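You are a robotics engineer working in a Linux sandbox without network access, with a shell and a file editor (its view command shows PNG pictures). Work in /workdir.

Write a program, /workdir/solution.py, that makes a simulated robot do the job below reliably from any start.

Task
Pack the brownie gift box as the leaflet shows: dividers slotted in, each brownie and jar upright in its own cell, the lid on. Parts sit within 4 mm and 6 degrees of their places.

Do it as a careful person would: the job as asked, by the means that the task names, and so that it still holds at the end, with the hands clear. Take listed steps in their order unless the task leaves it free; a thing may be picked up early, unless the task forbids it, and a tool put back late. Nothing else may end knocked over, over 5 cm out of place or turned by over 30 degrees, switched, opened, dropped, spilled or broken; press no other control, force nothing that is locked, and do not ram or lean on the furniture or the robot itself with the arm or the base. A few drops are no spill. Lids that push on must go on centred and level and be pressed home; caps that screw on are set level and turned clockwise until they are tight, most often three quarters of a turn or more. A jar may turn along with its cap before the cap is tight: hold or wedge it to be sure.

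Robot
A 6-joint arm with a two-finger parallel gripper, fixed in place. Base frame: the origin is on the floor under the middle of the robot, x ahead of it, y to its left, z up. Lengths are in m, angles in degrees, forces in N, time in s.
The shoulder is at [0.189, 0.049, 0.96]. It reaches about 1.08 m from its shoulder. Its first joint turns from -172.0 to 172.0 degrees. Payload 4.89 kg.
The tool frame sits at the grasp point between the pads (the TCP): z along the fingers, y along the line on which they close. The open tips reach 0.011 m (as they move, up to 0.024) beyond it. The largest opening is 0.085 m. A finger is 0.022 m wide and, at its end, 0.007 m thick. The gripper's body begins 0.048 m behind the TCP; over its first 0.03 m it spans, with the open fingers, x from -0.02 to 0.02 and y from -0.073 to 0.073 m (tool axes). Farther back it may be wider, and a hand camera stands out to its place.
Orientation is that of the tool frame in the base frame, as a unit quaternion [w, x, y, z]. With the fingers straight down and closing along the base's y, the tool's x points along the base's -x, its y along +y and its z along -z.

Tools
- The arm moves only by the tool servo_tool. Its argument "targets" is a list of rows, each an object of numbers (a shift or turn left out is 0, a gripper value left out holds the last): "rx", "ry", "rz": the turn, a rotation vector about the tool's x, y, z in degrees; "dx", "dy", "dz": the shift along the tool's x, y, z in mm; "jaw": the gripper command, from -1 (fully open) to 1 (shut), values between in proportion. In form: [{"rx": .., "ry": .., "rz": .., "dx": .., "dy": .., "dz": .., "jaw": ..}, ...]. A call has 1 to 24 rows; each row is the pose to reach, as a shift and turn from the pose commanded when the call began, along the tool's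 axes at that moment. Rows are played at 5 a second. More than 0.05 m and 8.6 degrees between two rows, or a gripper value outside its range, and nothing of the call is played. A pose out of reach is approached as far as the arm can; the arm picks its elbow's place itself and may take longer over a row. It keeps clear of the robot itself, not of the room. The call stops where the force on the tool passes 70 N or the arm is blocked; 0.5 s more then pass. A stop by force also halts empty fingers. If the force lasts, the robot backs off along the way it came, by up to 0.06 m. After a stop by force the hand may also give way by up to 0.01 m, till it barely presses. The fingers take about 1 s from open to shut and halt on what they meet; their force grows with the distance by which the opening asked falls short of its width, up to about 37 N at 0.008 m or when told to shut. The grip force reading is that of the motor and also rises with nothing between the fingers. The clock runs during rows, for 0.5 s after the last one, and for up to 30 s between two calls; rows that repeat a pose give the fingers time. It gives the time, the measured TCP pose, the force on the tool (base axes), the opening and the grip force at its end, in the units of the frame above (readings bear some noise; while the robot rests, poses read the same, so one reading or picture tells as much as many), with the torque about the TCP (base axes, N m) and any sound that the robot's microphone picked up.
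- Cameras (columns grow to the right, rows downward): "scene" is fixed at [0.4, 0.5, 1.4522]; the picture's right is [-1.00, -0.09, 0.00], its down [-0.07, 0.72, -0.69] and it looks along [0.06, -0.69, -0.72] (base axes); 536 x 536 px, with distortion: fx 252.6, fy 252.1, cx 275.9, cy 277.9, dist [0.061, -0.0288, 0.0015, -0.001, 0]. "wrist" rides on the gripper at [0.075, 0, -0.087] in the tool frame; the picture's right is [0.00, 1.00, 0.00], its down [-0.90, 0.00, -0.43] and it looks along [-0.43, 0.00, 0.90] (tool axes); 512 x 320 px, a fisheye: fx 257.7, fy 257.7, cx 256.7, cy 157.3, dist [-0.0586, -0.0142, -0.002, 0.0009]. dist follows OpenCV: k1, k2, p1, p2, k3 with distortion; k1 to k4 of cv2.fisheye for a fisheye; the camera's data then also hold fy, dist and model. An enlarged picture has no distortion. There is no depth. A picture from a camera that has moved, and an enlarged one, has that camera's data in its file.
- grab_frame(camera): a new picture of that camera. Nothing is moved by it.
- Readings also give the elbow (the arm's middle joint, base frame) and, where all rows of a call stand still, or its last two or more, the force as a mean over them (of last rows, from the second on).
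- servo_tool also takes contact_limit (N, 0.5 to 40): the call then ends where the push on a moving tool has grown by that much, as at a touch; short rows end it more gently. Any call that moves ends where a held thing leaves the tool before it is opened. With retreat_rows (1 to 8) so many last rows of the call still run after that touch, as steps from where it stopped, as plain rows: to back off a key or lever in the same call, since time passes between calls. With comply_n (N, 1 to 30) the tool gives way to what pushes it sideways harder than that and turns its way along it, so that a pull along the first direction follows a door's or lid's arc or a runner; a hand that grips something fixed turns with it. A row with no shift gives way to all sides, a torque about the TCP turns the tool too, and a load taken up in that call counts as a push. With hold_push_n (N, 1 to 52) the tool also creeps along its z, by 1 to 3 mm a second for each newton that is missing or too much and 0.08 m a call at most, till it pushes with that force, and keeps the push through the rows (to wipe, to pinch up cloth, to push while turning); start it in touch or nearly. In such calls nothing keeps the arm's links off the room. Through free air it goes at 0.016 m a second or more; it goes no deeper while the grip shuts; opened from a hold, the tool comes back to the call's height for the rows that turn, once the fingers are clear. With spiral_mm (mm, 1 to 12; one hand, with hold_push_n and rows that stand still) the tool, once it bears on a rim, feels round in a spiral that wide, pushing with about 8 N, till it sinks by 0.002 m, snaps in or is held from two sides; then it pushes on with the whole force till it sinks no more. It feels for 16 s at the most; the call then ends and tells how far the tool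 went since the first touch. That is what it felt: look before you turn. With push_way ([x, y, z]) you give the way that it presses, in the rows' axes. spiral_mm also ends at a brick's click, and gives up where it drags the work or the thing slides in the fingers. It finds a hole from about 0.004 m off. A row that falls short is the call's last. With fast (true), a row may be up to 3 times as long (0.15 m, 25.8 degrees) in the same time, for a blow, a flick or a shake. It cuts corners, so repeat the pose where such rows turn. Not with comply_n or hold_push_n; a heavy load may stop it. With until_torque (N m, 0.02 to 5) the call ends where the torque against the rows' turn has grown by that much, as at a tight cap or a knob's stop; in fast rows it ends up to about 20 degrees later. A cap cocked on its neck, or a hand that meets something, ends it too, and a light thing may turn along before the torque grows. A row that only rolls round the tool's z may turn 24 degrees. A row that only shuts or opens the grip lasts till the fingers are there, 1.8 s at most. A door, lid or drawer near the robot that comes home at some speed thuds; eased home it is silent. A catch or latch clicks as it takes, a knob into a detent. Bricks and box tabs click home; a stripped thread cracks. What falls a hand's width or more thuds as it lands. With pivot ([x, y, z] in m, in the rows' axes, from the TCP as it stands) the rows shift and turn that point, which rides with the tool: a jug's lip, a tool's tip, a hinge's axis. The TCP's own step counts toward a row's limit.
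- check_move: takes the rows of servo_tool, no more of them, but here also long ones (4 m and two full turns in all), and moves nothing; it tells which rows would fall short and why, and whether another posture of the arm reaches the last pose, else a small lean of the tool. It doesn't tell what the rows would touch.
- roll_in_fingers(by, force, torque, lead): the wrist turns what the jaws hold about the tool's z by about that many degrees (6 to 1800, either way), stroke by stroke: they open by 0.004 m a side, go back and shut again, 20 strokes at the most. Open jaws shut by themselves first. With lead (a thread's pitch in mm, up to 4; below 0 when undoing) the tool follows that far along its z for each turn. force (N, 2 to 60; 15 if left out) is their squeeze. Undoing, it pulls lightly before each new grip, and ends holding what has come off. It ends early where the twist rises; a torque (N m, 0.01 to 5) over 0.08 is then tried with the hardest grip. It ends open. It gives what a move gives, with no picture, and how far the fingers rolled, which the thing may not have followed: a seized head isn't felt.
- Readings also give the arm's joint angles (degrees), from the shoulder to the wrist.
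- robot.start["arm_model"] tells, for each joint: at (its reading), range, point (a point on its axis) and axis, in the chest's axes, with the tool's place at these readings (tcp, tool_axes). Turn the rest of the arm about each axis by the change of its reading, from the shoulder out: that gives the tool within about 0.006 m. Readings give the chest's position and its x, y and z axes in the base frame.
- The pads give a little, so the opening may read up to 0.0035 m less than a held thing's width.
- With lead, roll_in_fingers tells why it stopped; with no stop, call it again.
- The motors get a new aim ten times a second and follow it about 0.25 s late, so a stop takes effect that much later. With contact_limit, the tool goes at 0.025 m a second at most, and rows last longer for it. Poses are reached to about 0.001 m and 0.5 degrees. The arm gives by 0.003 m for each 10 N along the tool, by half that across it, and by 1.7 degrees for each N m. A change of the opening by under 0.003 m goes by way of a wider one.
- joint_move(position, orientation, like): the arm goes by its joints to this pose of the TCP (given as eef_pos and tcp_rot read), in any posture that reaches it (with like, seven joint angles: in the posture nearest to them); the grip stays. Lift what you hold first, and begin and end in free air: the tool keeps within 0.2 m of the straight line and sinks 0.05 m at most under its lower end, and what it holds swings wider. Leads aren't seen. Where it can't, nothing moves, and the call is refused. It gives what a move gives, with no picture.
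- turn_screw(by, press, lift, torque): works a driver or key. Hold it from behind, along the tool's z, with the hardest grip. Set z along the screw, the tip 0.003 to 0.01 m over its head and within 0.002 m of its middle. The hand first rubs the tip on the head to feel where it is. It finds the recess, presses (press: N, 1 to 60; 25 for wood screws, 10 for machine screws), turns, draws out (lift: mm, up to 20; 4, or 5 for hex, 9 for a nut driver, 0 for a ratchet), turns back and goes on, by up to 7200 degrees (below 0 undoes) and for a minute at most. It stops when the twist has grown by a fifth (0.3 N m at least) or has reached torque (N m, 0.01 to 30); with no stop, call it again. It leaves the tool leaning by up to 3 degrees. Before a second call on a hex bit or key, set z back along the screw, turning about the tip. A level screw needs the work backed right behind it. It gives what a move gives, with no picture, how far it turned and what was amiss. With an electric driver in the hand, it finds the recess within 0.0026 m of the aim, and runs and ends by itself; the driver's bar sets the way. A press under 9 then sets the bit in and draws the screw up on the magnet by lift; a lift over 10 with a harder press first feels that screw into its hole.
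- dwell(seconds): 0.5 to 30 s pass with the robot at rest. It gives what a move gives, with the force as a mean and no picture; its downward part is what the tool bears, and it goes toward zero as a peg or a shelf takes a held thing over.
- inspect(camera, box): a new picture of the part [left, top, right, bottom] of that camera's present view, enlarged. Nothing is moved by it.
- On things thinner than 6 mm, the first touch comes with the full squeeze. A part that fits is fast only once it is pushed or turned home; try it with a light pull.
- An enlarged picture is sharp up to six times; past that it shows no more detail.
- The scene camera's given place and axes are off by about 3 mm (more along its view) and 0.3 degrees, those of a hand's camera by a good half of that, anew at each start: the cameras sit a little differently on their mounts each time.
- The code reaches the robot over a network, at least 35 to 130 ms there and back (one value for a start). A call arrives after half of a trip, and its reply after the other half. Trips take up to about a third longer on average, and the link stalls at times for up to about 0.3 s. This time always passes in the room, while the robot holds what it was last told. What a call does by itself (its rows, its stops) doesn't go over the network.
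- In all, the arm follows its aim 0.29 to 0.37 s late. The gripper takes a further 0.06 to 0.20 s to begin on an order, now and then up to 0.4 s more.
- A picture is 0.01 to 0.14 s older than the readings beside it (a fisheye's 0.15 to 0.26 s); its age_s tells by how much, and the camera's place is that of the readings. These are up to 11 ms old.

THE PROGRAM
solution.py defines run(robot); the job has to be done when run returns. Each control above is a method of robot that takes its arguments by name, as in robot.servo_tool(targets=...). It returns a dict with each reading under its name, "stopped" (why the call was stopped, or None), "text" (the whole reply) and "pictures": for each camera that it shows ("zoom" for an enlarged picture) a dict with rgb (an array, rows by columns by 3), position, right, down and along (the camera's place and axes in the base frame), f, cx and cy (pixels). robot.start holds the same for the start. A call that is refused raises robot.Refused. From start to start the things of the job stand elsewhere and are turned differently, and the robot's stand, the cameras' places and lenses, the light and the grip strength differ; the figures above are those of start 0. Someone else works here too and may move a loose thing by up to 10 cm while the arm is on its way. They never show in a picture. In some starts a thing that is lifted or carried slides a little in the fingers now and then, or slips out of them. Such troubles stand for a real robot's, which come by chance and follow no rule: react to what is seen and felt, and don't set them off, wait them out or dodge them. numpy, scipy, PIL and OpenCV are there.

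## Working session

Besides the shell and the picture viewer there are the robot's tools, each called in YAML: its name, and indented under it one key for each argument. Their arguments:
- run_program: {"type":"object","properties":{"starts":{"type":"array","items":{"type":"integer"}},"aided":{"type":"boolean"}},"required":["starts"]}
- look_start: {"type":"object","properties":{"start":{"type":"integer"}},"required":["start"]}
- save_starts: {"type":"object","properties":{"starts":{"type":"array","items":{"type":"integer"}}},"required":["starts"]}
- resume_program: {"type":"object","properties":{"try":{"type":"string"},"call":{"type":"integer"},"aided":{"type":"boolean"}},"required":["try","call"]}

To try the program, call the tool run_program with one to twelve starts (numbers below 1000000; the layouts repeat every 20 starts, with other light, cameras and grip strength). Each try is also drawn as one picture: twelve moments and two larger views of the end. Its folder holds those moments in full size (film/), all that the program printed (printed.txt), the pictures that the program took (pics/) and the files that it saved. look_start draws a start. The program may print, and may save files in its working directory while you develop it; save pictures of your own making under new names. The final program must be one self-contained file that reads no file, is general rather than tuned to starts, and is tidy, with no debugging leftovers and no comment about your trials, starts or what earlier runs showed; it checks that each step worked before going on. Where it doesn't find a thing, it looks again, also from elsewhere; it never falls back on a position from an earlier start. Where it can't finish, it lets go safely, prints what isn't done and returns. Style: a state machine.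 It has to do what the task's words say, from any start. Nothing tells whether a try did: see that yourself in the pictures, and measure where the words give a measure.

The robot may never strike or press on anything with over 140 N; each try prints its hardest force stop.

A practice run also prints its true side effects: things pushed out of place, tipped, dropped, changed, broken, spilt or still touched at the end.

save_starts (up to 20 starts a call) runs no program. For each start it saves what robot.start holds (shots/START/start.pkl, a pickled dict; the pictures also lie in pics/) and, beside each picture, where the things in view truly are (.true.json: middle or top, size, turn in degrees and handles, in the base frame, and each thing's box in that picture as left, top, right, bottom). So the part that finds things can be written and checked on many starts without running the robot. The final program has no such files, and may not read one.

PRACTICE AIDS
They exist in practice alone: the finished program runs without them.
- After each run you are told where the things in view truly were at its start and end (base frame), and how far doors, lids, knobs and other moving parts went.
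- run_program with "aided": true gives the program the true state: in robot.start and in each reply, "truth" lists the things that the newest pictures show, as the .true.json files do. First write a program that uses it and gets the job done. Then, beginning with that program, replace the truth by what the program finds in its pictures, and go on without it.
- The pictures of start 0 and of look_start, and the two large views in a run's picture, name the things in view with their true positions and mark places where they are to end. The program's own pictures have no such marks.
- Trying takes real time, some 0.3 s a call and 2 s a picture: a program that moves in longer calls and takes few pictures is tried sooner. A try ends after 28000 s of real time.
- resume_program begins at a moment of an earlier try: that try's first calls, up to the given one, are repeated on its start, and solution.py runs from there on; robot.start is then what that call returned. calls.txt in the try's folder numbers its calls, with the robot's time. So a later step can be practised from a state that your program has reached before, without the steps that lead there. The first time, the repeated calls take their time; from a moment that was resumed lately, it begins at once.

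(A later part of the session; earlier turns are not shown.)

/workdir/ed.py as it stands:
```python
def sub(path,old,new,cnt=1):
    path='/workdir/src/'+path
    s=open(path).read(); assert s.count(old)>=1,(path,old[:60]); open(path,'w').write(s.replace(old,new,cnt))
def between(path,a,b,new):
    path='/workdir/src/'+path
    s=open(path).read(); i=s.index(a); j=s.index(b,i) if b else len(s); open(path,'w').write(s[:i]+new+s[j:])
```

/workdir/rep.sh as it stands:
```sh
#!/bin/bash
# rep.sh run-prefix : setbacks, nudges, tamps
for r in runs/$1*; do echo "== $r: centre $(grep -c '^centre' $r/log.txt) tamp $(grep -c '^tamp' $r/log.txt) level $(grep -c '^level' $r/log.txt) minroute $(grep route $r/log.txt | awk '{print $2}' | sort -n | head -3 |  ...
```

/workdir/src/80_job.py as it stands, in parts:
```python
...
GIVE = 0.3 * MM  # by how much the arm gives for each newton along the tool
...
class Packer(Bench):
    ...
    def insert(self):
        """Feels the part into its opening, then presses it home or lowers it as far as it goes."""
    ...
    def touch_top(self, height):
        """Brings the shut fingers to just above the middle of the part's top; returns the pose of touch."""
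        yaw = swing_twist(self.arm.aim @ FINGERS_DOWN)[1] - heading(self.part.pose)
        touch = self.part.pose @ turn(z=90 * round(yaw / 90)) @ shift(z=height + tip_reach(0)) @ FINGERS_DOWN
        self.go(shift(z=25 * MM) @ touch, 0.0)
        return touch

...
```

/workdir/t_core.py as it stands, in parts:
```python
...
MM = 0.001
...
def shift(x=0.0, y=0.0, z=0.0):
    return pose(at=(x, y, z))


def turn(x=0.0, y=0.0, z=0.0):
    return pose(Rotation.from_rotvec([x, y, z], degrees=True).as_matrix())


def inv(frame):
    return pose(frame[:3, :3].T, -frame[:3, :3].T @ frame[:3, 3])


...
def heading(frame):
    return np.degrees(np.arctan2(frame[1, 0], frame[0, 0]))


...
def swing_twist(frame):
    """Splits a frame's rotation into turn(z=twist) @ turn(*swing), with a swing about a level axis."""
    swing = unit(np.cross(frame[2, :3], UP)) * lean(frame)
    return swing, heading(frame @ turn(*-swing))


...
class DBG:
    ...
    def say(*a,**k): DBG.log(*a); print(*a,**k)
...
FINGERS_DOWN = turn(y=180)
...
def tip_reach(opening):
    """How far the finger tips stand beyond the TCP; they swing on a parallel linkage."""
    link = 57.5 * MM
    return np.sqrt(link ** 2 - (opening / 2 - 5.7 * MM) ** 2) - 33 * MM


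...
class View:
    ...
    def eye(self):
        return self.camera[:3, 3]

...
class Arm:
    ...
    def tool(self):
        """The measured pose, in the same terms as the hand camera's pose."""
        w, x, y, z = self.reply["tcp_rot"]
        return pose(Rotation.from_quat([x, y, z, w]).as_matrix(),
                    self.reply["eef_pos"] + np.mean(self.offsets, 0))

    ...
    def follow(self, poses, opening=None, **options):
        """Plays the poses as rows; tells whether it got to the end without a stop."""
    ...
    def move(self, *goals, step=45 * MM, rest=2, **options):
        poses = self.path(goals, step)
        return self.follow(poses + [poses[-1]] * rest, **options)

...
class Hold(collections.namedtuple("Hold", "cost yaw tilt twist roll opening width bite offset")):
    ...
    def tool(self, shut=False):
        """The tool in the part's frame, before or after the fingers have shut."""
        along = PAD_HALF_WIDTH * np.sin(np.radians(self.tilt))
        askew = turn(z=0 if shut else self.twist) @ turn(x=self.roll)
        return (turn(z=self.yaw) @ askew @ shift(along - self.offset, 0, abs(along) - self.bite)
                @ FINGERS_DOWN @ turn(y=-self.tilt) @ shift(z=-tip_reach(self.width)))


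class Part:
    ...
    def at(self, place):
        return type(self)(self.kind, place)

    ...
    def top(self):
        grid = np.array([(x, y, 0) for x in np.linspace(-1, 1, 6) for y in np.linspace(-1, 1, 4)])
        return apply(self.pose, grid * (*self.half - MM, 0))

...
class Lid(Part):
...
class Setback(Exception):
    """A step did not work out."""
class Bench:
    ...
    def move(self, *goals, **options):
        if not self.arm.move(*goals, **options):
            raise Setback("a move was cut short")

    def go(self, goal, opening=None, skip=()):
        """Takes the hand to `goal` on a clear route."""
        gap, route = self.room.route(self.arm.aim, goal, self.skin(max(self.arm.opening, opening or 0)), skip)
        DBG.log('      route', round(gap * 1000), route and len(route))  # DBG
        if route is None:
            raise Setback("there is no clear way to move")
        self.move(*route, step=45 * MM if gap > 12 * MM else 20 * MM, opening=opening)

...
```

```bash
cd /workdir && cat > /tmp/e.py <<'EOF'
from ed import *
between('80_job.py','    def touch_top(','    # ---- setbacks and the end','''    def facing(self):
        """The number of quarter turns of the part that line it up with the hand, as a turn."""
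        yaw = swing_twist(self.arm.aim @ FINGERS_DOWN)[1] - heading(self.step.pose)
        return turn(z=90 * round(yaw / 90))

    def point_at(self, spot):
        """Brings the shut fingers to just above a spot; returns the pose at which they touch it."""
        touch = spot @ shift(z=tip_reach(0)) @ FINGERS_DOWN
        self.nudges += 1
        self.go(shift(z=25 * MM) @ touch, 0.0)
        return touch

    def tamp(self):
        """Presses a divider or the lid home with the finger tips and checks its height by touch."""
        step = self.step
        touch = self.point_at(step.pose @ self.facing() @ shift(z=Lid.bow[2] * isinstance(step, Lid)))
        self.arm.move(shift(z=-GIVE * 1.3 * step.press) @ touch, step=5 * MM, contact_limit=step.press)
        proud = self.arm.tool[2, 3] - touch[2, 3]
        DBG.say('TAMP', round(proud * 1000, 1), end='; ')  # DBG
        self.move(shift(z=40 * MM) @ self.arm.aim, step=20 * MM, rest=0)
        self.pressed = abs(proud) < 3 * MM
        if not self.pressed:
            self.room.parts.insert(0, step.at(shift(z=proud) @ step.pose))
            raise Setback("the part does not go home")
        return self.check

    def centre(self):
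        """Draws a sweet to the middle of its cell."""
        return self.drag(np.eye(4), np.eye(4))

    def square(self):
        """Draws a turned brownie by its trailing side into a corner of its cell, whose walls square it."""
        side = np.sign(heading(inv(self.step.pose) @ self.part.pose))
        return self.drag(shift(-3 * MM, 11 * MM * side), shift(6 * MM, 4 * MM * side))

    def drag(self, spot, goal):
        """Moves a sweet to `goal` in its cell with a light touch of the shut fingers on a spot of its top."""
        now, wanted = self.part.pose @ self.facing(), self.step.pose @ self.facing() @ goal
        self.arm.move(shift(z=1.5 * MM) @ self.point_at(now @ spot), step=6 * MM, contact_limit=3)
        self.arm.follow([self.arm.aim] * 6, hold_push_n=4)
        self.arm.move(wanted @ inv(now) @ self.arm.aim, step=MM, hold_push_n=4)
        self.move(shift(z=40 * MM) @ self.arm.aim, step=20 * MM, rest=0)
        return self.check

''')
between('80_job.py','        if isinstance(self.part, Sweet):\n            if self.nudges < 3','        elif not self.pressed','''        if isinstance(self.part, Sweet):
            if self.nudges < 4 and abs(heading(error)) > 3.5:
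                return self.square
            if self.nudges < 6 and np.linalg.norm(error[:3, 3]) > 2.8 * MM:
                return self.centre
''')
EOF
python3 /tmp/e.py; sed -i "s/centre \$(grep -c '^centre' \$r\/log.txt)/centre \$(grep -c '^centre' \$r\/log.txt) square \$(grep -c '^square' \$r\/log.txt) noreach \$(grep -c NOREACH \$r\/log.txt)/" rep.sh; ./build.sh; python3 -c "import t_core"
```

```text
(no output)
```

run_program:
  starts: [83,82,84,85,87,93,77,78,79,103]

```text
start 83: the program ran to its end; ended at 409 s after 341 calls; force stops 0; side effects: gb toffee2 is still touched; picture: runs/021_start83/film.png
truly, at the start (base frame, m): long gold divider middle [0.525, -0.156, 0.762], turned -59.0 degrees; long gold divider middle [0.494, -0.175, 0.762], turned -59.0 degrees; short gold divider middle [0.463, -0.193, 0.762], turned -59.0 degrees; short gold divider middle [0.432, -0.212, 0.762], turned -59.0 degrees; short gold divider middle [0.401, -0.23, 0.762], turned -59.0 degrees; toffee sauce jar middle [0.104, -0.397, 0.757], turned -53.0 degrees; toffee sauce jar middle [0.076, -0.568, 0.763], turned -157.0 degrees; toffee brownie middle [0.022, -0.661, 0.761], turned 13.0 degrees; toffee brownie middle [0.059, -0.749, 0.759], turned 26.0 degrees; toffee brownie middle [-0.096, -0.575, 0.755], turned -96.0 degrees; toffee brownie middle [0.163, -0.546, 0.761], turned 86.0 degrees; pistachio brownie middle [0.029, -0.481, 0.758], turned 108.0 degrees; pistachio brownie middle [0.201, -0.896, 0.755], turned -152.0 degrees; raspberry brownie middle [-0.052, -0.519, 0.755], turned 149.0 degrees; raspberry brownie middle [0.321, -0.613, 0.755], turned 144.0 degrees; blondie middle [0.236, -0.709, 0.761], turned -80.0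 degrees
truly, at the end (base frame, m): long gold divider middle [0.279, -0.407, 0.765], turned -135.0 degrees; long gold divider middle [0.314, -0.443, 0.765], turned -135.0 degrees; short gold divider middle [0.297, -0.425, 0.765], turned -45.0 degrees; short gold divider middle [0.261, -0.461, 0.765], turned -45.0 degrees; short gold divider middle [0.332, -0.39, 0.765], turned -45.0 degrees; toffee sauce jar middle [0.279, -0.441, 0.765], turned -50.0 degrees; toffee sauce jar middle [0.313, -0.406, 0.765], turned -152.0 degrees; toffee brownie middle [0.023, -0.66, 0.831], turned 13.0 degrees; toffee brownie middle [0.059, -0.749, 0.759], turned 26.0 degrees; toffee brownie middle [-0.096, -0.575, 0.755], turned -96.0 degrees; toffee brownie middle [0.35, -0.443, 0.763], turned 137.0 degrees; pistachio brownie middle [0.029, -0.481, 0.758], turned 108.0 degrees; pistachio brownie middle [0.201, -0.896, 0.755], turned -152.0 degrees; raspberry brownie middle [-0.052, -0.519, 0.755], turned 149.0 degrees; raspberry brownie middle [0.321, -0.613, 0.755], turned 144.0 degrees; blondie middle [0.236, -0.709, 0.761], turned -80.0 degrees
The hand could not be brought clear.
Not done: toffee brownie, toffee brownie, toffee brownie, pistachio brownie, pistachio brownie, raspberry brownie, raspberry brownie, blondie, blondie, lid

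start 82: the program ran to its end; ended at 7 s after 2 calls; force stops 0; side effects: none; picture: runs/021_start82/film.png
truly, at the start (base frame, m): long gold divider middle [0.591, 0.229, 0.762], turned -18.0 degrees; long gold divider middle [0.58, 0.194, 0.762], turned -18.0 degrees; short gold divider middle [0.569, 0.16, 0.762], turned -18.0 degrees; short gold divider middle [0.558, 0.126, 0.762], turned -18.0 degrees; short gold divider middle [0.547, 0.091, 0.762], turned -18.0 degrees; toffee sauce jar middle [0.761, -0.092, 0.757], turned 4.0 degrees; toffee sauce jar middle [0.547, -0.521, 0.757], turned 62.0 degrees; toffee brownie middle [0.443, -0.272, 0.755], turned -99.0 degrees; toffee brownie middle [0.457, 0.004, 0.755], turned 164.0 degrees; toffee brownie middle [0.791, -0.299, 0.76], turned 95.0 degrees; toffee brownie middle [0.452, -0.502, 0.755], turned 49.0 degrees; pistachio brownie middle [0.448, -0.15, 0.755], turned -164.0 degrees; pistachio brownie middle [0.48, -0.357, 0.76], turned -144.0 degrees; raspberry brownie middle [0.9, -0.474, 0.755], turned -172.0 degrees; raspberry brownie middle [0.669, -0.432, 0.761], turned 69.0 degrees; blondie middle [0.549, -0.283, 0.761], turned -102.0 degrees
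truly, at the end (base frame, m): long gold divider middle [0.591, 0.229, 0.762], turned -18.0 degrees; long gold divider middle [0.58, 0.194, 0.762], turned -18.0 degrees; short gold divider middle [0.569, 0.16, 0.762], turned -18.0 degrees; short gold divider middle [0.558, 0.126, 0.762], turned -18.0 degrees; short gold divider middle [0.547, 0.091, 0.762], turned -18.0 degrees; toffee sauce jar middle [0.761, -0.092, 0.757], turned 4.0 degrees; toffee sauce jar middle [0.547, -0.521, 0.757], turned 62.0 degrees; toffee brownie middle [0.443, -0.272, 0.755], turned -99.0 degrees; toffee brownie middle [0.457, 0.004, 0.755], turned 164.0 degrees; toffee brownie middle [0.791, -0.299, 0.76], turned 95.0 degrees; toffee brownie middle [0.452, -0.502, 0.755], turned 49.0 degrees; pistachio brownie middle [0.448, -0.15, 0.755], turned -164.0 degrees; pistachio brownie middle [0.48, -0.357, 0.76], turned -144.0 degrees; raspberry brownie middle [0.9, -0.474, 0.755], turned -172.0 degrees; raspberry brownie middle [0.669, -0.432, 0.761], turned 69.0 degrees; blondie middle [0.549, -0.283, 0.761], turned -102.0 degrees
Not done: long divider, long divider, short divider, short divider, short divider, jar, jar, toffee brownie, toffee brownie, toffee brownie, toffee brownie, pistachio brownie, pistachio brownie, raspberry brownie, raspberry brownie, blondie, blondie, lid

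start 84: the program ran to its end; ended at 711 s after 546 calls; force stops 0; side effects: none; picture: runs/021_start84/film.png
truly, at the start (base frame, m): long gold divider middle [0.666, 0.308, 0.762], turned -19.0 degrees; long gold divider middle [0.654, 0.274, 0.762], turned -19.0 degrees; short gold divider middle [0.642, 0.24, 0.762], turned -19.0 degrees; short gold divider middle [0.631, 0.206, 0.762], turned -19.0 degrees; short gold divider middle [0.619, 0.172, 0.762], turned -19.0 degrees; toffee sauce jar middle [0.761, -0.434, 0.761], turned 105.0 degrees; toffee sauce jar middle [0.506, -0.164, 0.757], turned -80.0 degrees; toffee brownie middle [0.481, -0.295, 0.755], turned -51.0 degrees; toffee brownie middle [0.666, -0.252, 0.761], turned 180.0 degrees; toffee brownie middle [0.603, -0.322, 0.761], turned -108.0 degrees; toffee brownie middle [0.505, -0.418, 0.755], turned 46.0 degrees; pistachio brownie middle [0.811, -0.354, 0.761], turned -7.0 degrees; pistachio brownie middle [0.917, -0.43, 0.755], turned 79.0 degrees; raspberry brownie middle [0.718, -0.332, 0.761], turned 28.0 degrees; raspberry brownie middle [0.632, -0.457, 0.755], turned -117.0 degrees; blondie middle [0.821, 0.046, 0.755], turned -23.0 degrees
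truly, at the end (base frame, m): long gold divider middle [0.635, -0.04, 0.765], turned -90.0 degrees; long gold divider middle [0.685, -0.04, 0.765], turned -89.0 degrees; short gold divider middle [0.66, -0.09, 0.765], turned 0.0 degrees; short gold divider middle [0.659, 0.01, 0.765], turned 0.0 degrees; toffee sauce jar middle [0.663, -0.065, 0.765], turned 99.0 degrees; toffee sauce jar middle [0.658, -0.016, 0.765], turned -78.0 degrees; toffee brownie middle [0.658, 0.034, 0.763], turned 1.0 degrees; toffee brownie middle [0.708, -0.015, 0.763], turned -89.0 degrees; toffee brownie middle [0.61, -0.067, 0.763], turned -87.0 degrees; toffee brownie middle [0.663, -0.116, 0.763], turned 91.0 degrees; pistachio brownie middle [0.709, -0.065, 0.763], turned -88.0 degrees; pistachio brownie middle [0.611, -0.018, 0.763], turned 0.0 degrees; raspberry brownie middle [0.71, 0.037, 0.763], turned 3.0 degrees; raspberry brownie middle [0.612, -0.116, 0.763], turned -88.0 degrees; blondie middle [0.711, -0.114, 0.763], turned 3.0 degrees; blondie middle [0.608, 0.033, 0.763], turned 91.0 degrees
The box is packed and its lid is on.

start 85: the program ran to its end; ended at 8 s after 2 calls; force stops 0; side effects: none; picture: runs/021_start85/film.png
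truly, at the start (base frame, m): long gold divider middle [0.491, 0.219, 0.762], turned 4.0 degrees; long gold divider middle [0.493, 0.183, 0.762], turned 4.0 degrees; short gold divider middle [0.496, 0.147, 0.762], turned 4.0 degrees; short gold divider middle [0.499, 0.111, 0.762], turned 4.0 degrees; short gold divider middle [0.502, 0.075, 0.762], turned 4.0 degrees; toffee sauce jar middle [0.534, -0.497, 0.763], turned -89.0 degrees; toffee sauce jar middle [0.517, -0.378, 0.763], turned 58.0 degrees; toffee brownie middle [0.397, -0.382, 0.755], turned -39.0 degrees; toffee brownie middle [0.401, -0.276, 0.755], turned -98.0 degrees; toffee brownie middle [0.395, -0.205, 0.755], turned -66.0 degrees; toffee brownie middle [0.592, -0.576, 0.755], turned 97.0 degrees; pistachio brownie middle [0.509, -0.57, 0.755], turned 18.0 degrees; pistachio brownie middle [0.383, -0.472, 0.755], turned -24.0 degrees; raspberry brownie middle [0.703, -0.567, 0.755], turned -156.0 degrees; raspberry brownie middle [0.638, -0.479, 0.761], turned 76.0 degrees; blondie middle [0.84, -0.484, 0.755], turned 25.0 degrees
truly, at the end (base frame, m): long gold divider middle [0.491, 0.219, 0.762], turned 4.0 degrees; long gold divider middle [0.493, 0.183, 0.762], turned 4.0 degrees; short gold divider middle [0.496, 0.147, 0.762], turned 4.0 degrees; short gold divider middle [0.499, 0.111, 0.762], turned 4.0 degrees; short gold divider middle [0.502, 0.075, 0.762], turned 4.0 degrees; toffee sauce jar middle [0.534, -0.497, 0.763], turned -89.0 degrees; toffee sauce jar middle [0.517, -0.378, 0.763], turned 58.0 degrees; toffee brownie middle [0.397, -0.382, 0.755], turned -39.0 degrees; toffee brownie middle [0.401, -0.276, 0.755], turned -98.0 degrees; toffee brownie middle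 [0.395, -0.205, 0.755], turned -66.0 degrees; toffee brownie middle [0.592, -0.576, 0.755], turned 97.0 degrees; pistachio brownie middle [0.509, -0.57, 0.755], turned 18.0 degrees; pistachio brownie middle [0.383, -0.472, 0.755], turned -24.0 degrees; raspberry brownie middle [0.703, -0.567, 0.755], turned -156.0 degrees; raspberry brownie middle [0.638, -0.479, 0.761], turned 76.0 degrees; blondie middle [0.84, -0.484, 0.755], turned 25.0 degrees
Not done: long divider, long divider, short divider, short divider, short divider, jar, jar, toffee brownie, toffee brownie, toffee brownie, toffee brownie, pistachio brownie, pistachio brownie, raspberry brownie, raspberry brownie, blondie, blondie, lid

start 87: the program ran to its end; ended at 7 s after 2 calls; force stops 0; side effects: none; picture: runs/021_start87/film.png
truly, at the start (base frame, m): long gold divider middle [0.446, 0.215, 0.762], turned -2.0 degrees; long gold divider middle [0.444, 0.179, 0.762], turned -2.0 degrees; short gold divider middle [0.443, 0.143, 0.762], turned -2.0 degrees; short gold divider middle [0.442, 0.107, 0.762], turned -2.0 degrees; short gold divider middle [0.44, 0.071, 0.762], turned -2.0 degrees; toffee sauce jar middle [0.345, -0.179, 0.757], turned -33.0 degrees; toffee sauce jar middle [0.567, -0.243, 0.762], turned -67.0 degrees; toffee brownie middle [0.532, -0.503, 0.755], turned 18.0 degrees; toffee brownie middle [0.349, -0.497, 0.755], turned -169.0 degrees; toffee brownie middle [0.344, -0.256, 0.755], turned 13.0 degrees; toffee brownie middle [0.498, -0.395, 0.761], turned 143.0 degrees; pistachio brownie middle [0.505, -0.258, 0.761], turned 80.0 degrees; pistachio brownie middle [0.654, -0.522, 0.755], turned 70.0 degrees; raspberry brownie middle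 [0.648, -0.441, 0.761], turned 61.0 degrees; raspberry brownie middle [0.456, -0.471, 0.761], turned 28.0 degrees; blondie middle [0.368, -0.341, 0.759], turned 61.0 degrees
truly, at the end (base frame, m): long gold divider middle [0.446, 0.215, 0.762], turned -2.0 degrees; long gold divider middle [0.444, 0.179, 0.762], turned -2.0 degrees; short gold divider middle [0.443, 0.143, 0.762], turned -2.0 degrees; short gold divider middle [0.442, 0.107, 0.762], turned -2.0 degrees; short gold divider middle [0.44, 0.071, 0.762], turned -2.0 degrees; toffee sauce jar middle [0.345, -0.179, 0.757], turned -33.0 degrees; toffee sauce jar middle [0.567, -0.243, 0.762], turned -67.0 degrees; toffee brownie middle [0.532, -0.503, 0.755], turned 18.0 degrees; toffee brownie middle [0.349, -0.497, 0.755], turned -169.0 degrees; toffee brownie middle [0.344, -0.256, 0.755], turned 13.0 degrees; toffee brownie middle [0.498, -0.395, 0.761], turned 143.0 degrees; pistachio brownie middle [0.505, -0.258, 0.761], turned 80.0 degrees; pistachio brownie middle [0.654, -0.522, 0.755], turned 70.0 degrees; raspberry brownie middle [0.648, -0.441, 0.761], turned 61.0 degrees; raspberry brownie middle [0.456, -0.471, 0.761], turned 28.0 degrees; blondie middle [0.368, -0.341, 0.759], turned 61.0 degrees
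Not done: long divider, long divider, short divider, short divider, short divider, jar, jar, toffee brownie, toffee brownie, toffee brownie, toffee brownie, pistachio brownie, pistachio brownie, raspberry brownie, raspberry brownie, blondie, blondie, lid

start 93: the program ran to its end; ended at 702 s after 572 calls; force stops 0; side effects: none; picture: runs/021_start93/film.png
truly, at the start (base frame, m): long gold divider middle [0.522, 0.231, 0.762], turned -4.0 degrees; long gold divider middle [0.52, 0.195, 0.762], turned -4.0 degrees; short gold divider middle [0.517, 0.159, 0.762], turned -4.0 degrees; short gold divider middle [0.515, 0.123, 0.762], turned -4.0 degrees; short gold divider middle [0.512, 0.087, 0.762], turned -4.0 degrees; toffee sauce jar middle [0.781, -0.061, 0.757], turned -18.0 degrees; toffee sauce jar middle [0.607, -0.516, 0.757], turned -47.0 degrees; toffee brownie middle [0.44, -0.473, 0.755], turned -179.0 degrees; toffee brownie middle [0.449, -0.404, 0.755], turned 170.0 degrees; toffee brownie middle [0.72, -0.382, 0.761], turned -119.0 degrees; toffee brownie middle [0.443, -0.181, 0.755], turned 171.0 degrees; pistachio brownie middle [0.449, -0.077, 0.755], turned -66.0 degrees; pistachio brownie middle [0.76, -0.194, 0.755], turned -92.0 degrees; raspberry brownie middle [0.451, -0.286, 0.755], turned -171.0 degrees; raspberry brownie middle [0.765, -0.294, 0.761], turned 43.0 degrees; blondie middle [0.685, -0.474, 0.761], turned -12.0 degrees
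truly, at the end (base frame, m): long gold divider middle [0.585, -0.091, 0.765], turned -90.0 degrees; long gold divider middle [0.635, -0.091, 0.765], turned -90.0 degrees; short gold divider middle [0.611, -0.091, 0.765], turned 0.0 degrees; short gold divider middle [0.61, -0.14, 0.765], turned 0.0 degrees; short gold divider middle [0.61, -0.041, 0.765], turned 0.0 degrees; toffee sauce jar middle [0.611, -0.066, 0.765], turned -17.0 degrees; toffee sauce jar middle [0.611, -0.115, 0.765], turned -36.0 degrees; toffee brownie middle [0.661, -0.066, 0.763], turned -90.0 degrees; toffee brownie middle [0.611, -0.015, 0.763], turned 90.0 degrees; toffee brownie middle [0.609, -0.166, 0.763], turned -91.0 degrees; toffee brownie middle [0.56, -0.115, 0.763], turned 180.0 degrees; pistachio brownie middle [0.561, -0.065, 0.763], turned -90.0 degrees; pistachio brownie middle [0.66, -0.116, 0.763], turned -92.0 degrees; raspberry brownie middle [0.662, -0.016, 0.763], turned 180.0 degrees; raspberry brownie middle [0.561, -0.165, 0.763], turned -1.0 degrees; blondie middle [0.66, -0.166, 0.763], turned 0.0 degrees
The box is packed and its lid is on.

start 77: the program ran to its end; ended at 38 s after 18 calls; force stops 0; side effects: none; picture: runs/021_start77/film.png
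truly, at the start (base frame, m): long gold divider middle [0.536, 0.297, 0.762], turned 20.0 degrees; long gold divider middle [0.548, 0.263, 0.762], turned 20.0 degrees; short gold divider middle [0.56, 0.229, 0.762], turned 20.0 degrees; short gold divider middle [0.572, 0.195, 0.762], turned 20.0 degrees; short gold divider middle [0.585, 0.161, 0.762], turned 20.0 degrees; toffee sauce jar middle [0.758, -0.026, 0.757], turned 91.0 degrees; toffee sauce jar middle [0.597, -0.281, 0.763], turned -179.0 degrees; toffee brownie middle [0.686, -0.468, 0.755], turned 31.0 degrees; toffee brownie middle [0.445, -0.142, 0.755], turned 124.0 degrees; toffee brownie middle [0.556, -0.469, 0.755], turned -22.0 degrees; toffee brownie middle [0.683, -0.304, 0.761], turned -103.0 degrees; pistachio brownie middle [0.69, -0.365, 0.761], turned -90.0 degrees; pistachio brownie middle [0.456, -0.24, 0.757], turned 149.0 degrees; raspberry brownie middle [0.476, -0.393, 0.759], turned 14.0 degrees; raspberry brownie middle [0.77, -0.214, 0.761], turned -39.0 degrees; blondie middle [0.771, -0.111, 0.755], turned -28.0 degrees
truly, at the end (base frame, m): long gold divider middle [0.536, 0.297, 0.762], turned 20.0 degrees; long gold divider middle [0.548, 0.263, 0.762], turned 20.0 degrees; short gold divider middle [0.56, 0.229, 0.762], turned 20.0 degrees; short gold divider middle [0.572, 0.195, 0.762], turned 20.0 degrees; short gold divider middle [0.585, 0.161, 0.762], turned 20.0 degrees; toffee sauce jar middle [0.758, -0.026, 0.757], turned 91.0 degrees; toffee sauce jar middle [0.597, -0.281, 0.763], turned -179.0 degrees; toffee brownie middle [0.686, -0.468, 0.755], turned 31.0 degrees; toffee brownie middle [0.445, -0.142, 0.755], turned 124.0 degrees; toffee brownie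 middle [0.556, -0.469, 0.755], turned -22.0 degrees; toffee brownie middle [0.683, -0.304, 0.761], turned -103.0 degrees; pistachio brownie middle [0.69, -0.365, 0.761], turned -90.0 degrees; pistachio brownie middle [0.456, -0.24, 0.757], turned 149.0 degrees; raspberry brownie middle [0.476, -0.393, 0.759], turned 14.0 degrees; raspberry brownie middle [0.77, -0.214, 0.761], turned -39.0 degrees; blondie middle [0.771, -0.111, 0.755], turned -28.0 degrees
Not done: long divider, long divider, short divider, short divider, short divider, jar, jar, toffee brownie, toffee brownie, toffee brownie, toffee brownie, pistachio brownie, pistachio brownie, raspberry brownie, raspberry brownie, blondie, blondie, lid

start 78: the program ran to its end; ended at 737 s after 947 calls; force stops 0; side effects: none; picture: runs/021_start78/film.png
truly, at the start (base frame, m): long gold divider middle [0.581, 0.279, 0.762], turned 34.0 degrees; long gold divider middle [0.601, 0.249, 0.762], turned 34.0 degrees; short gold divider middle [0.622, 0.22, 0.762], turned 34.0 degrees; short gold divider middle [0.642, 0.19, 0.762], turned 34.0 degrees; short gold divider middle [0.662, 0.16, 0.762], turned 34.0 degrees; toffee sauce jar middle [0.486, -0.247, 0.757], turned 48.0 degrees; toffee sauce jar middle [0.643, -0.219, 0.763], turned -95.0 degrees; toffee brownie middle [0.57, -0.458, 0.755], turned 172.0 degrees; toffee brownie middle [0.5, 0.044, 0.755], turned 129.0 degrees; toffee brownie middle [0.5, -0.469, 0.755], turned -61.0 degrees; toffee brownie middle [0.83, -0.347, 0.761], turned 41.0 degrees; pistachio brownie middle [0.753, -0.284, 0.761], turned 89.0 degrees; pistachio brownie middle [0.529, -0.359, 0.76], turned 90.0 degrees; raspberry brownie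 middle [0.571, -0.268, 0.761], turned 93.0 degrees; raspberry brownie middle [0.501, -0.107, 0.755], turned -145.0 degrees; blondie middle [0.89, -0.43, 0.755], turned 58.0 degrees
truly, at the end (base frame, m): long gold divider middle [0.635, -0.041, 0.765], turned 90.0 degrees; long gold divider middle [0.685, -0.041, 0.765], turned 90.0 degrees; short gold divider middle [0.661, -0.041, 0.765], turned 0.0 degrees; short gold divider middle [0.661, -0.091, 0.765], turned 0.0 degrees; short gold divider middle [0.66, 0.009, 0.765], turned 0.0 degrees; toffee sauce jar middle [0.662, -0.016, 0.765], turned 46.0 degrees; toffee sauce jar middle [0.661, -0.066, 0.765], turned -99.0 degrees; toffee brownie middle [0.661, 0.034, 0.763], turned 180.0 degrees; toffee brownie middle [0.711, -0.016, 0.763], turned 89.0 degrees; toffee brownie middle [0.661, -0.116, 0.763], turned -90.0 degrees; toffee brownie middle [0.611, -0.065, 0.763], turned 0.0 degrees; pistachio brownie middle [0.711, -0.064, 0.763], turned -2.0 degrees; pistachio brownie middle [0.612, -0.016, 0.763], turned -88.0 degrees; raspberry brownie middle [0.712, 0.033, 0.763], turned 88.0 degrees; raspberry brownie middle [0.61, -0.116, 0.763], turned 179.0 degrees; blondie middle [0.612, 0.035, 0.763], turned 90.0 degrees
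The box is packed and its lid is on.

start 79: the program ran to its end; ended at 682 s after 537 calls; force stops 0; side effects: none; picture: runs/021_start79/film.png
truly, at the start (base frame, m): long gold divider middle [0.536, 0.181, 0.762], turned 20.0 degrees; long gold divider middle [0.548, 0.147, 0.762], turned 20.0 degrees; short gold divider middle [0.561, 0.114, 0.762], turned 20.0 degrees; short gold divider middle [0.574, 0.08, 0.762], turned 20.0 degrees; short gold divider middle [0.586, 0.046, 0.762], turned 20.0 degrees; toffee sauce jar middle [0.781, -0.351, 0.763], turned -95.0 degrees; toffee sauce jar middle [0.611, -0.555, 0.757], turned 121.0 degrees; toffee brownie middle [0.504, -0.538, 0.759], turned -178.0 degrees; toffee brownie middle [0.473, -0.146, 0.755], turned -12.0 degrees; toffee brownie middle [0.796, -0.088, 0.755], turned -119.0 degrees; toffee brownie middle [0.741, -0.475, 0.761], turned -158.0 degrees; pistachio brownie middle [0.792, -0.221, 0.755], turned 71.0 degrees; pistachio brownie middle [0.468, -0.439, 0.758], turned -102.0 degrees; raspberry brownie middle [0.465, -0.251, 0.755], turned -13.0 degrees; raspberry brownie middle [0.596, -0.308, 0.761], turned 75.0 degrees; blondie middle [0.601, -0.481, 0.761], turned 90.0 degrees
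truly, at the end (base frame, m): long gold divider middle [0.586, -0.14, 0.765], turned 90.0 degrees; long gold divider middle [0.635, -0.141, 0.765], turned 90.0 degrees; short gold divider middle [0.611, -0.14, 0.765], turned 0.0 degrees; short gold divider middle [0.611, -0.191, 0.765], turned 0.0 degrees; short gold divider middle [0.611, -0.09, 0.765], turned 0.0 degrees; toffee sauce jar middle [0.611, -0.114, 0.765], turned -101.0 degrees; toffee sauce jar middle [0.611, -0.165, 0.765], turned 125.0 degrees; toffee brownie middle [0.611, -0.215, 0.763], turned -180.0 degrees; toffee brownie middle [0.661, -0.115, 0.763], turned -90.0 degrees; toffee brownie middle [0.611, -0.065, 0.763], turned -88.0 degrees; toffee brownie middle [0.561, -0.165, 0.763], turned 180.0 degrees; pistachio brownie middle [0.559, -0.115, 0.763], turned -1.0 degrees; pistachio brownie middle [0.657, -0.163, 0.763], turned 180.0 degrees; raspberry brownie middle [0.66, -0.065, 0.763], turned 0.0 degrees; raspberry brownie middle [0.56, -0.215, 0.763], turned 90.0 degrees; blondie middle [0.661, -0.216, 0.763], turned 90.0 degrees
The box is packed and its lid is on.

start 103: the program ran to its end; ended at 709 s after 588 calls; force stops 0; side effects: none; picture: runs/021_start103/film.png
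truly, at the start (base frame, m): long gold divider middle [0.525, -0.156, 0.762], turned -59.0 degrees; long gold divider middle [0.494, -0.175, 0.762], turned -59.0 degrees; short gold divider middle [0.463, -0.193, 0.762], turned -59.0 degrees; short gold divider middle [0.432, -0.212, 0.762], turned -59.0 degrees; short gold divider middle [0.401, -0.23, 0.762], turned -59.0 degrees; toffee sauce jar middle [0.104, -0.397, 0.757], turned -53.0 degrees; toffee sauce jar middle [0.076, -0.568, 0.763], turned -157.0 degrees; toffee brownie middle [0.022, -0.661, 0.761], turned 13.0 degrees; toffee brownie middle [0.059, -0.749, 0.759], turned 26.0 degrees; toffee brownie middle [-0.096, -0.575, 0.755], turned -96.0 degrees; toffee brownie middle [0.163, -0.546, 0.761], turned 86.0 degrees; pistachio brownie middle [0.029, -0.481, 0.758], turned 108.0 degrees; pistachio brownie middle [0.201, -0.896, 0.755], turned -152.0 degrees; raspberry brownie middle [-0.052, -0.519, 0.755], turned 149.0 degrees; raspberry brownie middle [0.321, -0.613, 0.755], turned 144.0 degrees; blondie middle [0.236, -0.709, 0.761], turned -80.0 degrees
truly, at the end (base frame, m): long gold divider middle [0.279, -0.408, 0.765], turned -135.0 degrees; long gold divider middle [0.315, -0.443, 0.765], turned -135.0 degrees; short gold divider middle [0.262, -0.461, 0.765], turned -45.0 degrees; short gold divider middle [0.332, -0.391, 0.765], turned -45.0 degrees; toffee sauce jar middle [0.315, -0.407, 0.765], turned -56.0 degrees; toffee sauce jar middle [0.277, -0.444, 0.765], turned -164.0 degrees; toffee brownie middle [0.351, -0.444, 0.763], turned 46.0 degrees; toffee brownie middle [0.349, -0.373, 0.763], turned 46.0 degrees; toffee brownie middle [0.245, -0.478, 0.763], turned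 -44.0 degrees; toffee brownie middle [0.243, -0.409, 0.763], turned 45.0 degrees; pistachio brownie middle [0.315, -0.478, 0.763], turned 44.0 degrees; pistachio brownie middle [0.279, -0.373, 0.763], turned 133.0 degrees; raspberry brownie middle [0.21, -0.443, 0.763], turned 137.0 degrees; raspberry brownie middle [0.386, -0.408, 0.763], turned 138.0 degrees; blondie middle [0.316, -0.338, 0.763], turned -47.0 degrees; blondie middle [0.28, -0.512, 0.763], turned -135.0 degrees
The box is packed and its lid is on.
```

```bash
cd /workdir && ./rep.sh 021 | cut -c1-150; for s in 82 85 77; do echo; head -14 runs/021_start$s/log.txt | cut -c1-200; done; grep -n -m1 -B14 -A8 SETBACK runs/021_start83/log.txt | cut -c1-220; grep -h NOREACH runs/021_start78/log.txt | cut -c1-160 | awk 'NR%25==1'
```

```text
== runs/021_start103: centre 0 square 0 noreach 0 tamp 0 level 0 minroute 5 9 9 
122.5 grasp long a move was cut short stopped in row 6: the held thi [-57. 324. 116.]
670.9 carry lid a move was cut short stopped in row 1: the held thi [242. 256. 116.]
== runs/021_start77: centre 0 square 0 noreach 0 tamp 0 level 0 minroute 3 3 3 
0.0 find_box long there is no clear way to move None 
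7.3 find_box long there is no clear way to move None 
7.3 look_around long there is no clear way to move None 
15.0 find_box long there is no clear way to move None 
15.0 look_around long there is no clear way to move None 
22.6 find_box long there is no clear way to move None 
22.6 look_around long there is no clear way to move None 
30.4 find_box long there is no clear way to move None 
== runs/021_start78: centre 1 square 1 noreach 338 tamp 0 level 0 minroute 3 3 20 
463.3 carry pistachio there is no clear way to move None [-135. -320.  119.]
475.6 carry pistachio there is no clear way to move None [-135. -320.  119.]
632.3 search blondie the part is nowhere to be seen None [-55. 279. 240.]
657.0 search blondie the part is nowhere to be seen None [-52. 281. 241.]
== runs/021_start79: centre 1 square 1 noreach 1 tamp 0 level 0 minroute 3 3 5 
27.6 survey long there is no clear way to move None [-19.  -0. 165.]
27.6 survey long there is no clear way to move None [-19.  -0. 165.]
610.0 locate blondie the part is not where it was None [  44. -256.  115.]
== runs/021_start82: centre 0 square 0 noreach 0 tamp 0 level 0 minroute 3 3 3 
0.0 find_box long there is no clear way to move None 
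0.0 look_around long there is no clear way to move None 
0.0 look_around long there is no clear way to move None 
0.0 look_around long there is no clear way to move None 
0.0 look_around long there is no clear way to move None 
0.0 look_around long there is no clear way to move None 
0.0 look_around long there is no clear way to move None 
0.0 look_around long there is no clear way to move None 
== runs/021_start83: centre 0 square 0 noreach 0 tamp 0 level 1 minroute 3 3 3 
192.3 insert short the part did not go in stopped in row 6: the force on [ 12. -51.  90.]
263.8 grasp jar the fingers did not close on the part None [-154. -115.   46.]
343.3 locate toffee there is no clear way to move None [  0. -78. 142.]
397.2 carry toffee there is no clear way to move None [ -29. -360.  117.]
398.6 carry toffee there is no clear way to move None [ -29. -360.  117.]
400.1 put_back toffee there is no clear way to move None [ -29. -360.  117.]
401.6 carry toffee there is no clear way to move None [ -29. -360.  117.]
403.1 put_back toffee there is no clear way to move None [ -29. -360.  117.]
404.5 put_back toffee there is no clear way to move None [ -29. -360.  117.]
406.0 put_back toffee there is no clear way to move None [ -29. -360.  117.]
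407.4 carry toffee there is no clear way to move None [ -29. -360.  117.]
== runs/021_start84: centre 0 square 0 noreach 1 tamp 0 level 1 minroute 14 19 20 
218.1 insert short the part did not go in stopped in row 7: the force on [-1. 52. 87.]
== runs/021_start85: centre 0 square 0 noreach 0 tamp 0 level 0 minroute 3 3 3 
0.0 find_box long there is no clear way to move None 
0.0 look_around long there is no clear way to move None 
0.0 look_around long there is no clear way to move None 
0.0 look_around long there is no clear way to move None 
0.0 look_around long there is no clear way to move None 
0.0 look_around long there is no clear way to move None 
0.0 look_around long there is no clear way to move None 
0.0 look_around long there is no clear way to move None 
== runs/021_start87: centre 0 square 0 noreach 0 tamp 0 level 0 minroute 3 3 3 
0.0 find_box long there is no clear way to move None 
0.0 look_around long there is no clear way to move None 
0.0 look_around long there is no clear way to move None 
0.0 look_around long there is no clear way to move None 
0.0 look_around long there is no clear way to move None 
0.0 look_around long there is no clear way to move None 
0.0 look_around long there is no clear way to move None 
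0.0 look_around long there is no clear way to move None 
== runs/021_start93: centre 0 square 0 noreach 0 tamp 0 level 1 minroute 3 3 3 
26.3 survey long there is no clear way to move None [-19.   0. 166.]
26.3 survey long there is no clear way to move None [-19.   0. 166.]
26.3 survey long there is no clear way to move None [-19.   0. 166.]
26.3 survey long there is no clear way to move None [-19.   0. 166.]
104.5 insert long the part did not go in stopped in row 7: the force on [-24.  25.  85.]
306.6 grasp jar a move was cut short stopped in row 5: the held thi [  -3. -418.  117.]
595.1 locate blondie the part is not where it was None [111. -92. 114.]

find_box long #0
      route 3 None
SETBACK 0.0 find_box long there is no clear way to move None 
look_around long #0
      route 3 None
SETBACK 0.0 look_around long there is no clear way to move None 
look_around long #0
      route 3 None
SETBACK 0.0 look_around long there is no clear way to move None 
look_around long #0
      route 3 None
SETBACK 0.0 look_around long there is no clear way to move None 
look_around long #0
      route 3 None

find_box long #0
      route 3 None
SETBACK 0.0 find_box long there is no clear way to move None 
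look_around long #0
      route 3 None
SETBACK 0.0 look_around long there is no clear way to move None 
look_around long #0
      route 3 None
SETBACK 0.0 look_around long there is no clear way to move None 
look_around long #0
      route 3 None
SETBACK 0.0 look_around long there is no clear way to move None 
look_around long #0
      route 3 None

find_box long #0
      route 3 None
SETBACK 0.0 find_box long there is no clear way to move None 
look_around long #0
      route 20 1
    t7.3 n9 [ 404.4 -241.  1119.2] err[ 0.4 -0.  -0.8] F[0.11, 0.08, 0.11] T[0.02, 0.03, -0.01] w85.2 g0.1    
    view 1 look_around
find_box long #4
      route 3 None
SETBACK 7.3 find_box long there is no clear way to move None 
look_around long #4
      route 3 None
SETBACK 7.3 look_around long there is no clear way to move None 
look_around long #4
176-    t181.7 n3 [ 431.2 -211.   787. ] err[-0.3  0.   0.6] F[0.05, 0.07, -0.03] T[0.01, 0.0, 0.01] w3.0 g24.6    
177-    t183.6 n6 [ 430.9 -211.3  856.7] err[-0.6 -0.3  0.3] F[0.6, 0.3, -0.4] T[0.02, 0.01, 0.01] w3.0 g24.5    
178-carry short #128
179-      route 20 1
180-    t186.7 n11 [ 279.7 -478.9  852.6] err[ 0.7 -1.4 -0.3] F[0.02, -0.33, 0.09] T[-0.03, 0.02, 0.0] w3.0 g25.0    
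181-align short #130
182-    view 23 align
183-      held 0.79 0.95 [-12.6  -0.1  -0. ] [-0.   0.   0.2]
184-      track 0.99 [-0.1  0.1  0. ] [ 0. -0. -0.]
185-insert short #131
186-    t188.1 n3 [ 269.3 -469.1  849.5] err[-0.9 -0.4 -0.3] F[-0.19, 0.28, 0.07] T[0.0, 0.01, 0.03] w3.0 g25.0    
187-    t190.5 n8 [ 270.3 -468.9  833.3] err[ 0.1 -0.2  1.5] F[0.15, 0.22, 0.78] T[-0.02, -0.08, 0.03] w3.0 g25.2 {'contact_limit': 5}   
188-    t192.3 n10 [ 269.  -469.   830.1] err[-1.2 -0.3  8.3] F[-0.8, 0.7, 0.1] T[0.0, 0.0, -0.03] w3.0 g24.7 {'contact_limit': 5}  stopped in row 6: the force on the tool changed by as much as was asked; the commanded p
189-      insert False [-0.6 -1.1 40.2] [ 0.2 -0.2  0.1] 40.3 [-0.8  0.7  0.1]
190:SETBACK 192.3 insert short the part did not go in stopped in row 6: the force on [ 12. -51.  90.]
191-recover short #134
192-lift_out short #134
193-    t194.2 n6 [ 269.7 -468.2  855. ] err[ 0.7  0.8 -0.8] F[-0.17, -0.07, -0.08] T[-0.02, 0.0, -0.01] w3.0 g25.5    
194-level short #135
195-      route 20 1
196-    t198.2 n16 [ 242.4 -369.3  856.7] err[ 0.9  0.1 -0.5] F[-0.34, -0.1, 0.01] T[-0.02, 0.02, 0.0] w3.0 g24.8    
197-    t200.6 n12 [ 241.7 -370.3  836.4] err[ 0.2 -0.9  9.2] F[-0.9, 0.3, -0.1] T[-0.01, 0.0, 0.02] w3.0 g24.7 {'contact_limit': 4}  stopped in row 9: the force on the tool changed by as much as was asked; the commanded
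198-    t202.0 n3 [ 241.6 -369.6  836.8] err[-0.1  0.7  0.4] F[-0.03, 0.15, 0.05] T[0.01, 0.02, -0.05] w5.4 g0.0    
      NOREACH [610.  -15.5 852.6] [  0.5 180.    0. ] would fall short: row 14 (row 14: joint 6 at its end (1 is at the shoulder); short by 0.008 m and 167.0 de
      NOREACH [610.  -15.5 852.6] [  0.5 180.    0. ] would fall short: row 15 (row 15: joint 6 at its end (1 is at the shoulder); short by 0.016 m and 167.0 de
      NOREACH [610.  -15.5 852.6] [  0.5 180.    0. ] would fall short: row 20 (row 20: joint 6 at its end (1 is at the shoulder); short by 0.001 m and 167.0 de
      NOREACH [610.  -15.5 852.6] [  0.5 180.    0. ] would fall short: row 19 (row 19: joint 6 at its end (1 is at the shoulder); short by 0.017 m and 167.0 de
      NOREACH [610.  -15.5 852.6] [  0.5 180.    0. ] would fall short: row 19, 20, 21 (row 19: joint 6 at its end (1 is at the shoulder); short by 0.007 m and 
      NOREACH [610.  -15.5 852.6] [  0.5 180.    0. ] would fall short: row 16, 17 (row 16: joint 6 at its end (1 is at the shoulder); short by 0.008 m and 165.
      NOREACH [610.  -15.5 852.6] [  0.5 180.    0. ] would fall short: row 22 (row 22: joint 6 at its end (1 is at the shoulder); short by 0.016 m and 167.0 de
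      NOREACH [610.  -15.5 852.6] [  0.5 180.    0. ] would fall short: row 15 (row 15: joint 6 at its end (1 is at the shoulder); short by 0.003 m and 167.0 de
      NOREACH [610.  -15.5 852.6] [  0.5 180.    0. ] would fall short: row 15 (row 15: joint 6 at its end (1 is at the shoulder); short by 0.003 m and 167.0 de
      NOREACH [610.  -15.5 852.6] [  0.5 180.    0. ] would fall short: row 14, 15 (row 14: joint 6 at its end (1 is at the shoulder); short by 0.007 m and 165.
      NOREACH [610.  -15.5 852.6] [  0.5 180.    0. ] would fall short: row 17 (row 17: joint 6 at its end (1 is at the shoulder); short by 0.003 m and 167.0 de
      NOREACH [610.  -15.5 852.6] [  0.5 180.    0. ] would fall short: row 15, 16, 17 (row 15: joint 6 at its end (1 is at the shoulder); short by 0.007 m and 
      NOREACH [610.  -15.5 852.6] [  0.5 180.    0. ] would fall short: row 19, 20, 21, 22 (row 19: joint 6 at its end (1 is at the shoulder); short by 0.002 m 
      NOREACH [610.  -15.5 852.6] [  0.5 180.    0. ] would fall short: row 16, 17, 18, 19 (row 16: joint 6 at its end (1 is at the shoulder); short by 0.008 m 
```

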